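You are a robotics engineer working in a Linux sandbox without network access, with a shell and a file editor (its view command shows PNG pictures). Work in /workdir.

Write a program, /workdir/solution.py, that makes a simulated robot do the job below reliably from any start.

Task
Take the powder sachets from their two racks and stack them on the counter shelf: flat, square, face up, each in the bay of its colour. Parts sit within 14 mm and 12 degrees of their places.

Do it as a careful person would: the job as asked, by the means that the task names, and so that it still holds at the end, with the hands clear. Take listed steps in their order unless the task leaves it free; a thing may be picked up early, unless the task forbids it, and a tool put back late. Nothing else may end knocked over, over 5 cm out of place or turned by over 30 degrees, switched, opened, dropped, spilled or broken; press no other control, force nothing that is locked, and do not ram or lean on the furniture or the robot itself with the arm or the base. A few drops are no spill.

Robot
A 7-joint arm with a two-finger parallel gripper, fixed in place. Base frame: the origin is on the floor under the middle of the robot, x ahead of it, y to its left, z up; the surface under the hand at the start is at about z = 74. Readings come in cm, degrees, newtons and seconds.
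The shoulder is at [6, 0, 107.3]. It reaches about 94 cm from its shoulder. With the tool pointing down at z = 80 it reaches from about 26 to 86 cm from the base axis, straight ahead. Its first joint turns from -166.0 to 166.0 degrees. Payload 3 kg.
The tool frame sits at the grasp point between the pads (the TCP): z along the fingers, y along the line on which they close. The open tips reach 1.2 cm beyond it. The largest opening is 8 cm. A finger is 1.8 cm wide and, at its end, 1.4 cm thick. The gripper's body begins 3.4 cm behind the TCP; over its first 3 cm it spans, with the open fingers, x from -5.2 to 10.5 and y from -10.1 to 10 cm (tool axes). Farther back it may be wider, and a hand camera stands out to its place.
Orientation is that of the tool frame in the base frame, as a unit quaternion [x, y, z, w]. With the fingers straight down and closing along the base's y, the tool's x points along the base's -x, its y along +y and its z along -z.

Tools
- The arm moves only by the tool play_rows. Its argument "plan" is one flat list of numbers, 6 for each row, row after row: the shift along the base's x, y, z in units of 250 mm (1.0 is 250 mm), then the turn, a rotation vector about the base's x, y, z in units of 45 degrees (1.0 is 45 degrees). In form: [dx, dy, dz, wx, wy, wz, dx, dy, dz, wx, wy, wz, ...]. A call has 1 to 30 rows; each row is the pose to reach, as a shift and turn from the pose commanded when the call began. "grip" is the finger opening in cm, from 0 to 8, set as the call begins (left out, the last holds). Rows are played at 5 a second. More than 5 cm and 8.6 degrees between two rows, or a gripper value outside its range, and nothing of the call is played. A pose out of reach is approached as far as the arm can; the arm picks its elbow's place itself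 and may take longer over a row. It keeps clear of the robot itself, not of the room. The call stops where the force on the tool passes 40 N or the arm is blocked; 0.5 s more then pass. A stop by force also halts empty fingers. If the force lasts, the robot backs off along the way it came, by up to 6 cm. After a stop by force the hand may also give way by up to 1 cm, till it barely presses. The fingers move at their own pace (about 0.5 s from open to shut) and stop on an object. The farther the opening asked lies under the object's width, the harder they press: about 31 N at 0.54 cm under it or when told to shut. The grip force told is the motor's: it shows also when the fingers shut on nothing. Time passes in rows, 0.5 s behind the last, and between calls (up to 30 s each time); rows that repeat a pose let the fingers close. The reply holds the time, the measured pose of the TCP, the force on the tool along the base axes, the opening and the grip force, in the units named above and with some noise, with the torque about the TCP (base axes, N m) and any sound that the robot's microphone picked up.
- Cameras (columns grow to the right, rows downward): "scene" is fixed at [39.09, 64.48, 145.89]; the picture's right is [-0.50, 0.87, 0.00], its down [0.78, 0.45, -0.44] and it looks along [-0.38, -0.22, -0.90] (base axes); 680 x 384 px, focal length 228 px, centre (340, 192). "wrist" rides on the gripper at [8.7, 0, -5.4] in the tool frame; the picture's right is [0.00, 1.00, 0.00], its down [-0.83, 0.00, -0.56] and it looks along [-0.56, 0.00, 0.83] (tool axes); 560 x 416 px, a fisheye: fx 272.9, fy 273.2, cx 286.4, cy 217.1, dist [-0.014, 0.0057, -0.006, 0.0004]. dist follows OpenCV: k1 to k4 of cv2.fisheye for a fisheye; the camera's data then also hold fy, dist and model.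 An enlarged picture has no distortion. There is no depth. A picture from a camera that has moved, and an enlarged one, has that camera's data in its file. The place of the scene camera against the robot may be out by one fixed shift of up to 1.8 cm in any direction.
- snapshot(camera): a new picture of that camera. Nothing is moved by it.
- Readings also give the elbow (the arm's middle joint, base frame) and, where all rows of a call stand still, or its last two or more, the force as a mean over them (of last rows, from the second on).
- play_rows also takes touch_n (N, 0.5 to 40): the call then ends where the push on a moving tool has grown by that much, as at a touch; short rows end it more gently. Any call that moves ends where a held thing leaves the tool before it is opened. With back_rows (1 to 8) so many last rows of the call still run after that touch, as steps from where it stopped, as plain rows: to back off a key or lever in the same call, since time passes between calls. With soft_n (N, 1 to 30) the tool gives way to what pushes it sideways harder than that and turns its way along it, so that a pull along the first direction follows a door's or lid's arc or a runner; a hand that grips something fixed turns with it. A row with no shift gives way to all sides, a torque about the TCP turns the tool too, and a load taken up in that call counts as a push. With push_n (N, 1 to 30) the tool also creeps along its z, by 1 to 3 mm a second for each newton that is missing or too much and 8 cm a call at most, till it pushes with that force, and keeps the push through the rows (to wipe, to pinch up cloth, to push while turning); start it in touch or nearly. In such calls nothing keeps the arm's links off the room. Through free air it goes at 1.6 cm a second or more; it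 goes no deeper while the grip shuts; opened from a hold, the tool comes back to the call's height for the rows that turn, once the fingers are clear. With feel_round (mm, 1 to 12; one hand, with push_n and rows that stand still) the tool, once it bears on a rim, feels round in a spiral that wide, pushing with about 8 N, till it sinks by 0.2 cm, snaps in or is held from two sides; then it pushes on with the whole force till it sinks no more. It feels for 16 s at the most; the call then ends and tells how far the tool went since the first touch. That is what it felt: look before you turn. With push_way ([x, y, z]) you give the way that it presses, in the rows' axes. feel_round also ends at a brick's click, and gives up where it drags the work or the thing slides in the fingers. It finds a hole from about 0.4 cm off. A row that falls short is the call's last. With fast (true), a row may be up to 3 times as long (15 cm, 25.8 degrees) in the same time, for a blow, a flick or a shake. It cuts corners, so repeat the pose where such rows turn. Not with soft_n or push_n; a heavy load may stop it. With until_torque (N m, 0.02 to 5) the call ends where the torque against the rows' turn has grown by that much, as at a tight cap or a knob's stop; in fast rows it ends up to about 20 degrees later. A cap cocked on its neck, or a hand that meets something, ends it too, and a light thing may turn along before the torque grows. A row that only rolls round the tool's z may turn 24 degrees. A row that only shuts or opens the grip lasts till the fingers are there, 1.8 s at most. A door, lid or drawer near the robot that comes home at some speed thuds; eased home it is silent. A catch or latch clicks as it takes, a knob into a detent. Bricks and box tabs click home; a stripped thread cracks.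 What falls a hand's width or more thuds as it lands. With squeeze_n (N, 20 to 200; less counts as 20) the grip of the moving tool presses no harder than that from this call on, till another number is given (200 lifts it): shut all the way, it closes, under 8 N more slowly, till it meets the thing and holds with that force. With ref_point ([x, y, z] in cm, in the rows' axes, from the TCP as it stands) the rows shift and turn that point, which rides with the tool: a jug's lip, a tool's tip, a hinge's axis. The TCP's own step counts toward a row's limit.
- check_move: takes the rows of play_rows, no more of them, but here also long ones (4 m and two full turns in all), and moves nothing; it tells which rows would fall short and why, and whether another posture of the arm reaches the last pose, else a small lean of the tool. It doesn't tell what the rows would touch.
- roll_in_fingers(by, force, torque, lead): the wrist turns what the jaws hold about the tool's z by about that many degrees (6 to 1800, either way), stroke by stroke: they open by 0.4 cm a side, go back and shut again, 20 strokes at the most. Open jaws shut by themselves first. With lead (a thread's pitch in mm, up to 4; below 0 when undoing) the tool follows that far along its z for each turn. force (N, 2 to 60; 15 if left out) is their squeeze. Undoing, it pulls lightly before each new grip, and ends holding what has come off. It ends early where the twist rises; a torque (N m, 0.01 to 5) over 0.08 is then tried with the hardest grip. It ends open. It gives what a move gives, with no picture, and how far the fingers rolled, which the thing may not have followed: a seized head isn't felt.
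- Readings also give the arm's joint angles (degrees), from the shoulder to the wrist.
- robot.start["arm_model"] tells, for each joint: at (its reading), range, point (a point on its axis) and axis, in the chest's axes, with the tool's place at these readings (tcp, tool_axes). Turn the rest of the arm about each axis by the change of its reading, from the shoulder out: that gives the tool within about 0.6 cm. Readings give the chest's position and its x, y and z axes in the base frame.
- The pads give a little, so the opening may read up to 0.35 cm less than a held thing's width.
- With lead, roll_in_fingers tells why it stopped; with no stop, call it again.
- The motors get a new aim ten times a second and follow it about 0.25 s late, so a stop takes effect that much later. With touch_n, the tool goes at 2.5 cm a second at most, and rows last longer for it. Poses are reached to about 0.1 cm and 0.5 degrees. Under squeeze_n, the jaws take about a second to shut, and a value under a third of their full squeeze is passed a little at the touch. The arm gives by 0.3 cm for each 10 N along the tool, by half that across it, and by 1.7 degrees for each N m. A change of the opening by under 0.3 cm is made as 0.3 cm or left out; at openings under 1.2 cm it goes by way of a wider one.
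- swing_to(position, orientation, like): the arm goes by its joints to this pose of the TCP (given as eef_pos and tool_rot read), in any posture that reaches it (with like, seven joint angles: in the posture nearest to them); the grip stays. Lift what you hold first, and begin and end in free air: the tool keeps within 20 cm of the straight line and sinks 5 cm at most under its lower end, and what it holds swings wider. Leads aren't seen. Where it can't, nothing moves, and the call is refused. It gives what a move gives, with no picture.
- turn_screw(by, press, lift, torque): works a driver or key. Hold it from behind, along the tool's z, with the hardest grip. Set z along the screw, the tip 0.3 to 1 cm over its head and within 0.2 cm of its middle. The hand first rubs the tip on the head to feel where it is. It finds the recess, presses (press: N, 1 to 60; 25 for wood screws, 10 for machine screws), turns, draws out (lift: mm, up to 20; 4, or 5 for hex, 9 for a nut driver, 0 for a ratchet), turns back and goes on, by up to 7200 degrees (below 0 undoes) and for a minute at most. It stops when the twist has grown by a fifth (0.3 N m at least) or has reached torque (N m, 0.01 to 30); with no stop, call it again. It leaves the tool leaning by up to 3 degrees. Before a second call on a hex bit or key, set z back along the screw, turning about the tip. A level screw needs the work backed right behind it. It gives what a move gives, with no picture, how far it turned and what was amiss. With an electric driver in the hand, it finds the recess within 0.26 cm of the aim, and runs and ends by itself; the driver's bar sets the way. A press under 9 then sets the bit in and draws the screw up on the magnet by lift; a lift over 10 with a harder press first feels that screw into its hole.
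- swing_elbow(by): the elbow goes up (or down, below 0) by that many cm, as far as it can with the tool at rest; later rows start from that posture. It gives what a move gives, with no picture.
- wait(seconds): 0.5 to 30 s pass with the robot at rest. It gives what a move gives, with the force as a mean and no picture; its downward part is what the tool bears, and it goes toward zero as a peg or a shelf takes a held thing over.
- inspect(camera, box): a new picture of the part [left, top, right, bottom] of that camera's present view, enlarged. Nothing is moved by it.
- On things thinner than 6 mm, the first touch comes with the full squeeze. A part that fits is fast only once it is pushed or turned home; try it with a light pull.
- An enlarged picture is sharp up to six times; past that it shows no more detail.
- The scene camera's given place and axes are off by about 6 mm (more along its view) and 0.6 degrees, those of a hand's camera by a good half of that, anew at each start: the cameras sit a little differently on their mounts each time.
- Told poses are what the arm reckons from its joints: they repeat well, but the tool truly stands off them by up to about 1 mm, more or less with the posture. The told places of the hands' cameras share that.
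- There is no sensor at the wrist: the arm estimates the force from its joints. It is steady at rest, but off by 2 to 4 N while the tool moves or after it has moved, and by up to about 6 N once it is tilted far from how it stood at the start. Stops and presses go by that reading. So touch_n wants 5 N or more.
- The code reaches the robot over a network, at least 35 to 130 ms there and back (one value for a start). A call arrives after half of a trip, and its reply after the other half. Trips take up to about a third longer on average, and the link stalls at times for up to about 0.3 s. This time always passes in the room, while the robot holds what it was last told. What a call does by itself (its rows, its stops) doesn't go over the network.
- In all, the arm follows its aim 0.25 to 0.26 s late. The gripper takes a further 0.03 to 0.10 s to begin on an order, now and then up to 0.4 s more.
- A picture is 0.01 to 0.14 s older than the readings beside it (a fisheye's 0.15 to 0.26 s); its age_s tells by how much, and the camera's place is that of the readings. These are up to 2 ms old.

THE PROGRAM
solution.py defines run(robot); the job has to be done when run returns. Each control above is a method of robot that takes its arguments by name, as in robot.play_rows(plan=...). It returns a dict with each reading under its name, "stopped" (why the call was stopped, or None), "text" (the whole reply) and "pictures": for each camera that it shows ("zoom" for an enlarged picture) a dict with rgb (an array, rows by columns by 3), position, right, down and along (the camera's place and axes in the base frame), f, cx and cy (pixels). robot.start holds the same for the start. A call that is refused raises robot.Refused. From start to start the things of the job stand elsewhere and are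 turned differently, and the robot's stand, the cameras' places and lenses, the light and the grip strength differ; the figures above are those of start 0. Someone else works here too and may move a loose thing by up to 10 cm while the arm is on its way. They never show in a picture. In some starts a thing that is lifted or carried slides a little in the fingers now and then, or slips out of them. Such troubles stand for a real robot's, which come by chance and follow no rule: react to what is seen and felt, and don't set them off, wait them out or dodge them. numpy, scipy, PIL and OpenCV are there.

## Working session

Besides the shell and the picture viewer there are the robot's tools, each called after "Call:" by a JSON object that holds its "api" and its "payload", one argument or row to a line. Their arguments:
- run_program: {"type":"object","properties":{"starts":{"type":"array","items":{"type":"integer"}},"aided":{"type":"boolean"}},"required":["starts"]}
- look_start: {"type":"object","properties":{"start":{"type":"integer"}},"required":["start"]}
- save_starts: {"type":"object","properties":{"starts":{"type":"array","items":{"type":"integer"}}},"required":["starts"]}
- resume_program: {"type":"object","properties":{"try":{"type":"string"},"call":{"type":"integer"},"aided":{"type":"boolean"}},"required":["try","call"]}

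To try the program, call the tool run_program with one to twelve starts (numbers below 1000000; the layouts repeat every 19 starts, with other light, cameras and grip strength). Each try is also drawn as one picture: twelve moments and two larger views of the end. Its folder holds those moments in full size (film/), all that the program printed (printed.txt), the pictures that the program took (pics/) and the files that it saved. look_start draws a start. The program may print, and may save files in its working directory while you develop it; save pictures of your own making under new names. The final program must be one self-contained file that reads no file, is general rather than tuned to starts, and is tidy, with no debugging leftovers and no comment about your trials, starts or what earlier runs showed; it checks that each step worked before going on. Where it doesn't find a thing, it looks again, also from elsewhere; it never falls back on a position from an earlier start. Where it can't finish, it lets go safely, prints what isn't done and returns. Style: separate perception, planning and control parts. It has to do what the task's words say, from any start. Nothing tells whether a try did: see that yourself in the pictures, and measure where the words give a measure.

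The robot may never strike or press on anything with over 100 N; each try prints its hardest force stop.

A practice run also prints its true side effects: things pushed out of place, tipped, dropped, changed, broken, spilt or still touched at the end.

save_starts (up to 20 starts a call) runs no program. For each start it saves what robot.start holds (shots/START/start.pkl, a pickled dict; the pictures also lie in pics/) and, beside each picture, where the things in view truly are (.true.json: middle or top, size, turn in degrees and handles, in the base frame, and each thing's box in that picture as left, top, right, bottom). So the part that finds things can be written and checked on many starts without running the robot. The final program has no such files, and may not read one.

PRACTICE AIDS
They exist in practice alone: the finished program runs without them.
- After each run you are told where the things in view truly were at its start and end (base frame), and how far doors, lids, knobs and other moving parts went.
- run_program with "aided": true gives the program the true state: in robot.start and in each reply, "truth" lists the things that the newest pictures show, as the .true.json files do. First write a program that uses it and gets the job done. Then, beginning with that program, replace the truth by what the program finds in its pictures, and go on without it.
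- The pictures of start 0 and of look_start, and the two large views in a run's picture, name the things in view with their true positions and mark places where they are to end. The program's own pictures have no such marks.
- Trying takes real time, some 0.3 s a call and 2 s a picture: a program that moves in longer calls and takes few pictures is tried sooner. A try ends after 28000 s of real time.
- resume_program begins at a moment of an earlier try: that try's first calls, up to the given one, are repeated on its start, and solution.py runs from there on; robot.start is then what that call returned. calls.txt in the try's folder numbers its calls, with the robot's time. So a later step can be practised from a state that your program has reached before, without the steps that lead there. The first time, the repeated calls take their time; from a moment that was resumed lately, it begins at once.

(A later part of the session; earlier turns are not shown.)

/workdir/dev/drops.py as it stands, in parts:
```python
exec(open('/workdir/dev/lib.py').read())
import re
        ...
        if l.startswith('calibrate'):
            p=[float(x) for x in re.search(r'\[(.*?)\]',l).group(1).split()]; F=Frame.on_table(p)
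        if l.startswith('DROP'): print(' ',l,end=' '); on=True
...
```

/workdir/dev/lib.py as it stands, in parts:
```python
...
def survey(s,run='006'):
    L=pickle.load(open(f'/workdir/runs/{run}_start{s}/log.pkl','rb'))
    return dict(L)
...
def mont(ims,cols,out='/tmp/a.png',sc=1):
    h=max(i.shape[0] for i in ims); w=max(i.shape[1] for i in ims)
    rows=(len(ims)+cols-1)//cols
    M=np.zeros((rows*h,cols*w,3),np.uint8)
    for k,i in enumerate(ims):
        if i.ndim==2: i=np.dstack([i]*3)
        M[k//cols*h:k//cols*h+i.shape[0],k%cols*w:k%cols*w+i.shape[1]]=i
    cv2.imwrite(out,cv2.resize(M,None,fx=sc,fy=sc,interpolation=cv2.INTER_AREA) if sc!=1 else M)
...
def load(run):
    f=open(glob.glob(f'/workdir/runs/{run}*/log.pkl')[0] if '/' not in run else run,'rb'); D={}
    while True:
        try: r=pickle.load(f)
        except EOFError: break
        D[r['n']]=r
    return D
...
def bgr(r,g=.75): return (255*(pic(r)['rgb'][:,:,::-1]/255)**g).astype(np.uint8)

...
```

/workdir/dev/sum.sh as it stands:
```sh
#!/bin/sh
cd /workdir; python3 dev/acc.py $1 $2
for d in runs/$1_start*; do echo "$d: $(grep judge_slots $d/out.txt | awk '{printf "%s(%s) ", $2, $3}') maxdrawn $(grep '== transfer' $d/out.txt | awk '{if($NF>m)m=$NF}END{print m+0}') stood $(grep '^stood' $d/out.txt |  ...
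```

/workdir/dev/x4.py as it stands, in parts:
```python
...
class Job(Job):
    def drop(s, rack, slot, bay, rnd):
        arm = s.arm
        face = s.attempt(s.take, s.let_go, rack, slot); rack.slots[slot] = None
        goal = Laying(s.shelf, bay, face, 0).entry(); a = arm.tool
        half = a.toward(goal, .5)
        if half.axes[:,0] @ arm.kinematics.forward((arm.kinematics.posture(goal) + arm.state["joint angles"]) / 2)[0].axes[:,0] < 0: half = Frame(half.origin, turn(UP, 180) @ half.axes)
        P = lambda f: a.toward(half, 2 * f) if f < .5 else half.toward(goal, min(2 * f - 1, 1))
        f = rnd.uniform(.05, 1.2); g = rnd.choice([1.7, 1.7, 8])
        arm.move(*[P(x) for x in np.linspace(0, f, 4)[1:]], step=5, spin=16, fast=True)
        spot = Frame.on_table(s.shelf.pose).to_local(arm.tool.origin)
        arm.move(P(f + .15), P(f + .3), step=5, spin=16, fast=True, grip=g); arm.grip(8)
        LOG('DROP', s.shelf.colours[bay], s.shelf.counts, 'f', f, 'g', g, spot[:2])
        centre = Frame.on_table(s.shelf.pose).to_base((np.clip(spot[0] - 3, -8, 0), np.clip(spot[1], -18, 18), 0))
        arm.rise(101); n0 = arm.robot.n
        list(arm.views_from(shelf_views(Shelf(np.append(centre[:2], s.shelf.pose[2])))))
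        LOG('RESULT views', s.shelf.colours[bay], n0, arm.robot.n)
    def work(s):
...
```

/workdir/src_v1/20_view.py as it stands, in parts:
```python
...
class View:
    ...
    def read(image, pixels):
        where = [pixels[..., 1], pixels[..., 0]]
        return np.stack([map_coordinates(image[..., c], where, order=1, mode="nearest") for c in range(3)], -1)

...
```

Call:
{"api": "run_program", "payload": {
  "starts": [2,4,6,7,8,10,12,15],
  "aided": true
}}

```text
start 2: the program ran to its end; ended at 268 s after 180 calls; force stops 0; side effects: none; picture: runs/020_start2/film.png
truly, at the start (base frame, cm): washing powder sachet middle [14.2, 49.4, 79.3], turned -45.0 degrees; washing powder sachet middle [17.1, 51.4, 79.3], turned -45.0 degrees; washing powder sachet middle [20.0, 53.4, 79.3], turned -45.0 degrees; washing powder sachet middle [22.8, 55.4, 79.3], turned -45.0 degrees; washing powder sachet middle [25.7, 57.4, 79.3], turned -45.0 degrees; washing powder sachet middle [28.6, 59.4, 79.3], turned -45.0 degrees; washing powder sachet middle [31.4, 61.4, 79.3], turned -45.0 degrees; washing powder sachet middle [34.3, 63.4, 79.3], turned -45.0 degrees; washing powder sachet middle [37.2, 65.4, 79.3], turned -45.0 degrees; washing powder sachet middle [64.4, 0.6, 79.3], turned 0.0 degrees; washing powder sachet middle [66.7, 3.3, 79.3], turned 0.0 degrees; washing powder sachet middle [68.9, 5.9, 79.3], turned 0.0 degrees; washing powder sachet middle [71.2, 8.6, 79.3], turned 0.0 degrees; washing powder sachet middle [73.5, 11.3, 79.3], turned 0.0 degrees; washing powder sachet middle [75.7, 13.9, 79.3], turned 0.0 degrees; washing powder sachet middle [78.0, 16.6, 79.3], turned 0.0 degrees
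truly, at the end (base frame, cm): washing powder sachet middle [14.2, 49.4, 79.3], turned 22.0 degrees; washing powder sachet middle [35.6, 36.4, 77.2], turned 141.0 degrees; washing powder sachet middle [20.0, 53.4, 79.3], turned 22.0 degrees; washing powder sachet middle [48.6, 31.9, 77.0], turned -45.0 degrees; washing powder sachet middle [25.7, 57.4, 79.3], turned 22.0 degrees; washing powder sachet middle [36.8, 19.6, 75.7], turned -44.0 degrees; washing powder sachet middle [38.9, 40.6, 75.5], turned -46.0 degrees; washing powder sachet middle [56.7, 23.3, 75.5], turned -45.0 degrees; washing powder sachet middle [48.1, 32.0, 75.5], turned -45.0 degrees; washing powder sachet middle [64.4, 0.6, 79.3], turned 0.0 degrees; washing powder sachet middle [66.7, 3.3, 79.3], turned 0.0 degrees; washing powder sachet middle [68.9, 5.9, 79.3], turned 0.0 degrees; washing powder sachet middle [71.2, 8.6, 79.3], turned 0.0 degrees; washing powder sachet middle [73.5, 11.3, 79.3], turned 0.0 degrees; washing powder sachet middle [75.7, 13.9, 79.3], turned 0.0 degrees; washing powder sachet middle [78.0, 16.6, 79.3], turned 0.0 degrees
Done: 3 sachets are stacked.

start 4: the program ran to its end; ended at 292 s after 188 calls; force stops 0; side effects: none; picture: runs/020_start4/film.png
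truly, at the start (base frame, cm): washing powder sachet middle [35.9, 40.2, 79.3], turned -90.0 degrees; washing powder sachet middle [39.4, 39.7, 79.3], turned -90.0 degrees; washing powder sachet middle [42.8, 39.3, 79.3], turned -90.0 degrees; washing powder sachet middle [46.3, 38.9, 79.3], turned -90.0 degrees; washing powder sachet middle [49.8, 38.5, 79.3], turned -90.0 degrees; washing powder sachet middle [53.3, 38.0, 79.3], turned -90.0 degrees; washing powder sachet middle [56.7, 37.6, 79.3], turned -90.0 degrees; washing powder sachet middle [60.2, 37.2, 79.3], turned -90.0 degrees; washing powder sachet middle [63.7, 36.7, 79.3], turned -90.0 degrees; washing powder sachet middle [37.6, -25.3, 79.3], turned 0.0 degrees; washing powder sachet middle [41.0, -26.2, 79.3], turned 0.0 degrees; washing powder sachet middle [44.4, -27.1, 79.3], turned 0.0 degrees; washing powder sachet middle [47.7, -28.0, 79.3], turned 0.0 degrees; washing powder sachet middle [51.1, -28.9, 79.3], turned 0.0 degrees; washing powder sachet middle [54.5, -29.8, 79.3], turned 0.0 degrees; washing powder sachet middle [57.9, -30.7, 79.3], turned 0.0 degrees
truly, at the end (base frame, cm): washing powder sachet middle [36.0, 40.2, 79.3], turned -64.0 degrees; washing powder sachet middle [51.6, 3.4, 78.4], turned -91.0 degrees; washing powder sachet middle [43.0, 39.3, 79.3], turned -64.0 degrees; washing powder sachet middle [49.9, 38.4, 79.3], turned -64.0 degrees; washing powder sachet middle [53.4, 38.0, 79.3], turned -64.0 degrees; washing powder sachet middle [52.0, 15.6, 75.5], turned 88.0 degrees; washing powder sachet middle [51.4, -11.8, 79.4], turned 92.0 degrees; washing powder sachet middle [37.7, -25.3, 79.3], turned 2.0 degrees; washing powder sachet middle [41.1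, -26.2, 79.3], turned 2.0 degrees; washing powder sachet middle [44.5, -27.1, 79.3], turned 2.0 degrees; washing powder sachet middle [47.9, -28.0, 79.3], turned 2.0 degrees; washing powder sachet middle [51.2, -28.9, 79.3], turned 2.0 degrees; washing powder sachet middle [35.8, 4.3, 75.9], turned -92.0 degrees; washing powder sachet middle [58.0, -30.8, 79.3], turned 2.0 degrees; washing powder sachet middle [52.1, 3.3, 79.9], turned -89.0 degrees; washing powder sachet middle [64.8, -32.6, 79.3], turned 2.0 degrees
Done: 4 sachets are stacked.

start 6: the program ran to its end; ended at 435 s after 272 calls; force stops 0; side effects: none; picture: runs/020_start6/film.png
truly, at the start (base frame, cm): washing powder sachet middle [14.2, 42.7, 79.3], turned 0.0 degrees; washing powder sachet middle [16.6, 45.2, 79.3], turned 0.0 degrees; washing powder sachet middle [19.0, 47.7, 79.3], turned 0.0 degrees; washing powder sachet middle [21.4, 50.2, 79.3], turned 0.0 degrees; washing powder sachet middle [23.8, 52.8, 79.3], turned 0.0 degrees; washing powder sachet middle [26.3, 55.3, 79.3], turned 0.0 degrees; washing powder sachet middle [28.7, 57.8, 79.3], turned 0.0 degrees; washing powder sachet middle [31.1, 60.4, 79.3], turned 0.0 degrees; washing powder sachet middle [33.5, 62.9, 79.3], turned 0.0 degrees; washing powder sachet middle [57.2, -6.1, 79.3], turned 0.0 degrees; washing powder sachet middle [59.9, -3.9, 79.3], turned 0.0 degrees; washing powder sachet middle [62.5, -1.6, 79.3], turned 0.0 degrees; washing powder sachet middle [65.2, 0.6, 79.3], turned 0.0 degrees; washing powder sachet middle [67.9, 2.9, 79.3], turned 0.0 degrees; washing powder sachet middle [70.6, 5.2, 79.3], turned 0.0 degrees; washing powder sachet middle [73.2, 7.4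, 79.3], turned 0.0 degrees
truly, at the end (base frame, cm): washing powder sachet middle [34.9, 36.0, 78.4], turned -50.0 degrees; washing powder sachet middle [45.1, 28.4, 78.4], turned -45.0 degrees; washing powder sachet middle [53.1, 19.4, 78.4], turned -45.0 degrees; washing powder sachet middle [44.4, 27.9, 77.0], turned -45.0 degrees; washing powder sachet middle [36.5, 36.7, 77.0], turned -45.0 degrees; washing powder sachet middle [53.3, 19.9, 77.0], turned -45.0 degrees; washing powder sachet middle [44.6, 28.2, 75.5], turned -45.0 degrees; washing powder sachet middle [57.2, -6.1, 79.3], turned 90.0 degrees; washing powder sachet middle [59.9, -3.9, 79.3], turned 90.0 degrees; washing powder sachet middle [62.5, -1.6, 79.3], turned 90.0 degrees; washing powder sachet middle [65.2, 0.6, 79.3], turned 90.0 degrees; washing powder sachet middle [67.9, 2.8, 79.3], turned 40.0 degrees; washing powder sachet middle [70.7, 5.2, 79.3], turned -140.0 degrees; washing powder sachet middle [73.3, 7.4, 79.3], turned 90.0 degrees; washing powder sachet middle [63.7, 14.9, 85.0], turned 135.0 degrees; washing powder sachet middle [78.6, 11.9, 79.3], turned 90.0 degrees
Done: 8 sachets are stacked.

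start 7: the program ran to its end; ended at 452 s after 279 calls; force stops 0; side effects: none; picture: runs/020_start7/film.png
truly, at the start (base frame, cm): washing powder sachet middle [15.8, 55.8, 79.3], turned 0.0 degrees; washing powder sachet middle [18.7, 57.8, 79.3], turned 0.0 degrees; washing powder sachet middle [21.5, 59.8, 79.3], turned 0.0 degrees; washing powder sachet middle [24.4, 61.8, 79.3], turned 0.0 degrees; washing powder sachet middle [27.3, 63.8, 79.3], turned 0.0 degrees; washing powder sachet middle [30.2, 65.7, 79.3], turned 0.0 degrees; washing powder sachet middle [33.0, 67.7, 79.3], turned 0.0 degrees; washing powder sachet middle [35.9, 69.7, 79.3], turned 0.0 degrees; washing powder sachet middle [38.8, 71.7, 79.3], turned 0.0 degrees; washing powder sachet middle [68.1, 14.2, 79.3], turned 0.0 degrees; washing powder sachet middle [70.7, 16.5, 79.3], turned 0.0 degrees; washing powder sachet middle [73.3, 18.9, 79.3], turned 0.0 degrees; washing powder sachet middle [75.9, 21.2, 79.3], turned 0.0 degrees; washing powder sachet middle [78.5, 23.6, 79.3], turned 0.0 degrees; washing powder sachet middle [81.1, 25.9, 79.3], turned 0.0 degrees; washing powder sachet middle [83.7, 28.3, 79.3], turned 0.0 degrees
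truly, at the end (base frame, cm): washing powder sachet middle [49.0, 39.5, 79.8], turned -44.0 degrees; washing powder sachet middle [21.3, 59.6, 79.3], turned -62.0 degrees; washing powder sachet middle [48.9, 39.7, 78.3], turned -45.0 degrees; washing powder sachet middle [40.0, 47.4, 77.0], turned -45.0 degrees; washing powder sachet middle [30.0, 65.6, 79.3], turned -62.0 degrees; washing powder sachet middle [40.0, 47.6, 75.5], turned -45.0 degrees; washing powder sachet middle [44.9, 52.0, 87.5], turned -55.0 degrees; washing powder sachet middle [48.0, 40.6, 76.9], turned -45.0 degrees; washing powder sachet middle [59.8, 6.6, 79.3], turned 53.0 degrees; washing powder sachet middle [62.5, 9.0, 79.3], turned 54.0 degrees; washing powder sachet middle [65.1, 11.3, 79.3], turned 54.0 degrees; washing powder sachet middle [70.2, 16.0, 79.3], turned 54.0 degrees; washing powder sachet middle [72.8, 18.4, 79.3], turned 54.0 degrees; washing powder sachet middle [75.4, 20.8, 79.3], turned 54.0 degrees; washing powder sachet middle [44.9, 38.0, 82.1], turned -61.0 degrees; washing powder sachet middle [40.5, 47.8, 79.9], turned -45.0 degrees
Done: 7 sachets are stacked.

start 8: the program ran to its end; ended at 411 s after 264 calls; force stops 0; side effects: none; picture: runs/020_start8/film.png
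truly, at the start (base frame, cm): washing powder sachet middle [4.6, 53.6, 79.3], turned 0.0 degrees; washing powder sachet middle [7.3, 55.9, 79.3], turned 0.0 degrees; washing powder sachet middle [9.9, 58.2, 79.3], turned 0.0 degrees; washing powder sachet middle [12.6, 60.4, 79.3], turned 0.0 degrees; washing powder sachet middle [15.3, 62.7, 79.3], turned 0.0 degrees; washing powder sachet middle [17.9, 65.0, 79.3], turned 0.0 degrees; washing powder sachet middle [20.6, 67.3, 79.3], turned 0.0 degrees; washing powder sachet middle [23.2, 69.5, 79.3], turned 0.0 degrees; washing powder sachet middle [25.9, 71.8, 79.3], turned 0.0 degrees; washing powder sachet middle [54.1, 2.5, 79.3], turned 0.0 degrees; washing powder sachet middle [56.4, 5.2, 79.3], turned 0.0 degrees; washing powder sachet middle [58.6, 7.9, 79.3], turned 0.0 degrees; washing powder sachet middle [60.8, 10.6, 79.3], turned 0.0 degrees; washing powder sachet middle [63.0, 13.4, 79.3], turned 0.0 degrees; washing powder sachet middle [65.3, 16.1, 79.3], turned 0.0 degrees; washing powder sachet middle [67.5, 18.8, 79.3], turned 0.0 degrees
truly, at the end (base frame, cm): washing powder sachet middle [33.1, 47.4, 78.4], turned -45.0 degrees; washing powder sachet middle [41.3, 38.7, 78.4], turned -44.0 degrees; washing powder sachet middle [9.9, 58.2, 79.3], turned 54.0 degrees; washing powder sachet middle [40.8, 23.1, 76.6], turned -42.0 degrees; washing powder sachet middle [49.8, 30.5, 75.5], turned -45.0 degrees; washing powder sachet middle [54.1, 2.6, 79.3], turned -7.0 degrees; washing powder sachet middle [56.4, 5.3, 79.3], turned -7.0 degrees; washing powder sachet middle [58.6, 8.0, 79.3], turned -7.0 degrees; washing powder sachet middle [60.8, 10.7, 79.3], turned -7.0 degrees;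 washing powder sachet middle [63.0, 13.4, 79.3], turned -7.0 degrees; washing powder sachet middle [64.4, 16.8, 84.3], turned -10.0 degrees; washing powder sachet middle [67.5, 18.8, 79.3], turned -7.0 degrees; washing powder sachet middle [41.5, 39.5, 79.9], turned -49.0 degrees; washing powder sachet middle [62.1, 32.9, 79.1], turned -39.0 degrees; counter shelf middle [40.8, 39.4, 79.5], turned -45.0 degrees; slotted sachet rack middle [63.0, 13.4, 76.7], turned -39.0 degrees
Done: 8 sachets are stacked.

start 10: the program ran to its end; ended at 325 s after 207 calls; force stops 0; side effects: none; picture: runs/020_start10/film.png
truly, at the start (base frame, cm): washing powder sachet middle [13.8, 60.9, 79.3], turned 0.0 degrees; washing powder sachet middle [15.9, 63.7, 79.3], turned 0.0 degrees; washing powder sachet middle [18.0, 66.5, 79.3], turned 0.0 degrees; washing powder sachet middle [20.0, 69.3, 79.3], turned 0.0 degrees; washing powder sachet middle [22.1, 72.1, 79.3], turned 0.0 degrees; washing powder sachet middle [24.2, 75.0, 79.3], turned 0.0 degrees; washing powder sachet middle [26.3, 77.8, 79.3], turned 0.0 degrees; washing powder sachet middle [28.3, 80.6, 79.3], turned 0.0 degrees; washing powder sachet middle [30.4, 83.4, 79.3], turned 0.0 degrees; washing powder sachet middle [57.4, 14.1, 79.3], turned 0.0 degrees; washing powder sachet middle [59.4, 17.0, 79.3], turned 0.0 degrees; washing powder sachet middle [61.4, 19.9, 79.3], turned 0.0 degrees; washing powder sachet middle [63.4, 22.7, 79.3], turned 0.0 degrees; washing powder sachet middle [65.4, 25.6, 79.3], turned 0.0 degrees; washing powder sachet middle [67.4, 28.5, 79.3], turned 0.0 degrees; washing powder sachet middle [69.3, 31.4, 79.3], turned 0.0 degrees
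truly, at the end (base frame, cm): washing powder sachet middle [8.8, 53.9, 79.3], turned 55.0 degrees; washing powder sachet middle [41.7, 46.4, 78.4], turned -44.0 degrees; washing powder sachet middle [12.9, 59.6, 79.3], turned 55.0 degrees; washing powder sachet middle [41.4, 46.3, 77.0], turned -46.0 degrees; washing powder sachet middle [33.0, 54.9, 77.0], turned 135.0 degrees; washing powder sachet middle [19.1, 68.2, 79.3], turned -126.0 degrees; washing powder sachet middle [32.6, 54.2, 75.5], turned -46.0 degrees; washing powder sachet middle [49.0, 38.0, 75.5], turned -47.0 degrees; washing powder sachet middle [41.0, 46.4, 75.5], turned -45.0 degrees; washing powder sachet middle [57.4, 14.1, 79.3], turned 61.0 degrees; washing powder sachet middle [59.4, 17.0, 79.3], turned 61.0 degrees; washing powder sachet middle [61.4, 19.9, 79.3], turned 61.0 degrees; washing powder sachet middle [63.4, 22.8, 79.3], turned 61.0 degrees; washing powder sachet middle [65.4, 25.6, 79.3], turned 61.0 degrees; washing powder sachet middle [67.4, 28.5, 79.3], turned 61.0 degrees; washing powder sachet middle [69.4, 31.4, 79.3], turned 61.0 degrees
Done: 4 sachets are stacked.

start 12: the program ran to its end; ended at 439 s after 267 calls; force stops 0; side effects: none; picture: runs/020_start12/film.png
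truly, at the start (base frame, cm): washing powder sachet middle [33.6, 45.4, 79.3], turned 0.0 degrees; washing powder sachet middle [37.0, 44.6, 79.3], turned 0.0 degrees; washing powder sachet middle [40.4, 43.8, 79.3], turned 0.0 degrees; washing powder sachet middle [43.9, 43.1, 79.3], turned 0.0 degrees; washing powder sachet middle [47.3, 42.3, 79.3], turned 0.0 degrees; washing powder sachet middle [50.7, 41.5, 79.3], turned 0.0 degrees; washing powder sachet middle [54.1, 40.7, 79.3], turned 0.0 degrees; washing powder sachet middle [57.5, 39.9, 79.3], turned 0.0 degrees; washing powder sachet middle [60.9, 39.1, 79.3], turned 0.0 degrees; washing powder sachet middle [33.8, -23.3, 79.3], turned -90.0 degrees; washing powder sachet middle [37.3, -23.4, 79.3], turned -90.0 degrees; washing powder sachet middle [40.8, -23.5, 79.3], turned -90.0 degrees; washing powder sachet middle [44.3, -23.7, 79.3], turned -90.0 degrees; washing powder sachet middle [47.8, -23.8, 79.3], turned -90.0 degrees; washing powder sachet middle [51.3, -23.9, 79.3], turned -90.0 degrees; washing powder sachet middle [54.8, -24.0, 79.3], turned -90.0 degrees
truly, at the end (base frame, cm): washing powder sachet middle [46.8, 20.2, 78.4], turned -90.0 degrees; washing powder sachet middle [37.0, 44.6, 79.3], turned -42.0 degrees; washing powder sachet middle [46.8, -3.8, 79.9], turned -90.0 degrees; washing powder sachet middle [46.1, 9.1, 77.0], turned 88.0 degrees; washing powder sachet middle [47.1, 20.2, 77.0], turned -90.0 degrees; washing powder sachet middle [46.7, -2.2, 78.4], turned -90.0 degrees; washing powder sachet middle [46.2, 20.4, 75.5], turned -90.0 degrees; washing powder sachet middle [46.8, 8.5, 75.5], turned -90.0 degrees; washing powder sachet middle [33.8, -23.3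, 79.3], turned -27.0 degrees; washing powder sachet middle [37.3, -23.4, 79.3], turned -27.0 degrees; washing powder sachet middle [40.8, -23.5, 79.3], turned -27.0 degrees; washing powder sachet middle [47.7, -23.9, 79.3], turned -2.0 degrees; washing powder sachet middle [51.3, -23.9, 79.3], turned -5.0 degrees; washing powder sachet middle [50.8, -12.1, 85.0], turned -115.0 degrees; washing powder sachet middle [58.3, -24.2, 79.3], turned -27.0 degrees; washing powder sachet middle [47.5, 20.1, 79.9], turned -90.0 degrees
Done: 8 sachets are stacked.

start 15: the program ran to its end; ended at 283 s after 185 calls; force stops 0; side effects: none; picture: runs/020_start15/film.png
truly, at the start (base frame, cm): washing powder sachet middle [12.0, 52.0, 79.3], turned 0.0 degrees; washing powder sachet middle [14.4, 54.6, 79.3], turned 0.0 degrees; washing powder sachet middle [16.8, 57.2, 79.3], turned 0.0 degrees; washing powder sachet middle [19.1, 59.8, 79.3], turned 0.0 degrees; washing powder sachet middle [21.5, 62.3, 79.3], turned 0.0 degrees; washing powder sachet middle [23.9, 64.9, 79.3], turned 0.0 degrees; washing powder sachet middle [26.2, 67.5, 79.3], turned 0.0 degrees; washing powder sachet middle [28.6, 70.1, 79.3], turned 0.0 degrees; washing powder sachet middle [31.0, 72.6, 79.3], turned 0.0 degrees; washing powder sachet middle [62.7, 14.7, 79.3], turned 0.0 degrees; washing powder sachet middle [65.1, 17.2, 79.3], turned 0.0 degrees; washing powder sachet middle [67.5, 19.7, 79.3], turned 0.0 degrees; washing powder sachet middle [69.9, 22.3, 79.3], turned 0.0 degrees; washing powder sachet middle [72.4, 24.8, 79.3], turned 0.0 degrees; washing powder sachet middle [74.8, 27.3, 79.3], turned 0.0 degrees; washing powder sachet middle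 [77.2, 29.8, 79.3], turned 0.0 degrees
truly, at the end (base frame, cm): washing powder sachet middle [12.0, 52.0, 79.3], turned 37.0 degrees; washing powder sachet middle [39.7, 37.2, 78.4], turned 137.0 degrees; washing powder sachet middle [16.8, 57.2, 79.3], turned 37.0 degrees; washing powder sachet middle [41.3, 38.7, 77.0], turned -45.0 degrees; washing powder sachet middle [32.5, 47.9, 77.0], turned -47.0 degrees; washing powder sachet middle [48.1, 28.0, 80.7], turned 92.0 degrees; washing powder sachet middle [32.8, 47.3, 75.5], turned -45.0 degrees; washing powder sachet middle [49.8, 30.4, 75.5], turned -44.0 degrees; washing powder sachet middle [41.2, 39.1, 75.5], turned -45.0 degrees; washing powder sachet middle [62.7, 14.7, 79.3], turned 0.0 degrees; washing powder sachet middle [65.1, 17.2, 79.3], turned 0.0 degrees; washing powder sachet middle [67.5, 19.7, 79.3], turned 0.0 degrees; washing powder sachet middle [69.9, 22.3, 79.3], turned 0.0 degrees; washing powder sachet middle [72.4, 24.8, 79.3], turned 0.0 degrees; washing powder sachet middle [74.8, 27.3, 79.3], turned 0.0 degrees; washing powder sachet middle [77.2, 29.8, 79.3], turned 0.0 degrees
Done: 4 sachets are stacked.
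```

```bash
cd /workdir && cat > dev/mkset.py <<'E'
exec(open('/workdir/dev/lib.py').read())
import re,ast
S=[]
for d in sorted(glob.glob('/workdir/runs/019_start*')+glob.glob('/workdir/runs/020_start*')):
    D=load(d+'/log.pkl'); L=open(d+'/out.txt').read().split('\n')
    drops=[l for l in L if l.startswith('DROP')]; res=[l.split()[2:] for l in L if l.startswith('RESULT views')]
    for dl,(c,a,b) in zip(drops,res):
        R=[D[n] for n in D if int(a)<n<=int(b)]
        S.append(dict(run=d[14:],colour=c,R=R,drop=dl,spot=[float(x) for x in re.findall(r'\[(.*?)\]',dl)[1].split()]))
pickle.dump(S,open('/tmp/strays.pkl','wb'))
ims=[]
for i,s in enumerate(S):
    im=bgr(s['R'][0],.7)[70:416,40:520].copy(); cv2.putText(im,f"{i} {s['colour']}",(5,25),0,.9,(255,255,0),2); ims.append(im)
mont(ims,6,sc=.55)
print(len(S))
E
python3 dev/mkset.py; dev/sum.sh 020 2>&1 | grep -v '^020' | cut -c1-150
```

```text
29
runs/020_start10: OpGPOgOGP(3) gOPoGPGpO(3)  maxdrawn 9.551 stood -0.03 0.481 offs  cpu 10.295
runs/020_start12: OpGPOgO?P(3) OpGPOgOGP(4) gOPoGPGpO(3)  maxdrawn 0 stood -0.02 1.811 offs  cpu 14.231
runs/020_start15: OpGPOgOGP(3) gOPoGPGpO(3)  maxdrawn 0 stood -0.08 0.481 offs  cpu 10.324
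runs/020_start2: OpGPO?OGP(3) OpGPOgOGP(4) gOPoGPGpO(3)  maxdrawn 0 stood -0.03 0.441 offs  cpu 9.552
      1 !! SETBACK it slipped out of the fingers
   #89 play_ 126.9 [22.99, 55.25, 88.1] F [1.1, -1
runs/020_start4: OpGPO?O?P(3) OpGPOgOGP(4) gOPoGPGpO(3)  maxdrawn 0 stood -0.03 0.531 offs  cpu 10.138
runs/020_start6: OpGPOgOGP(3) gOPoGPGpO(3)  maxdrawn 0 stood -0.04 0.521 offs  cpu 14.688
      6 !! SETBACK the fingers met something on their way down
runs/020_start7: OpGPOgOGP(3) gOPoGPGpO(3)  maxdrawn 0.386 stood 0.0 2.411 offs  cpu 15.812
runs/020_start8: OpGPO?OGP(3) OpGPOgOGP(4) gOPoGPGpO(3)  maxdrawn 0 stood -0.02 0.541 offs  cpu 14.346
```

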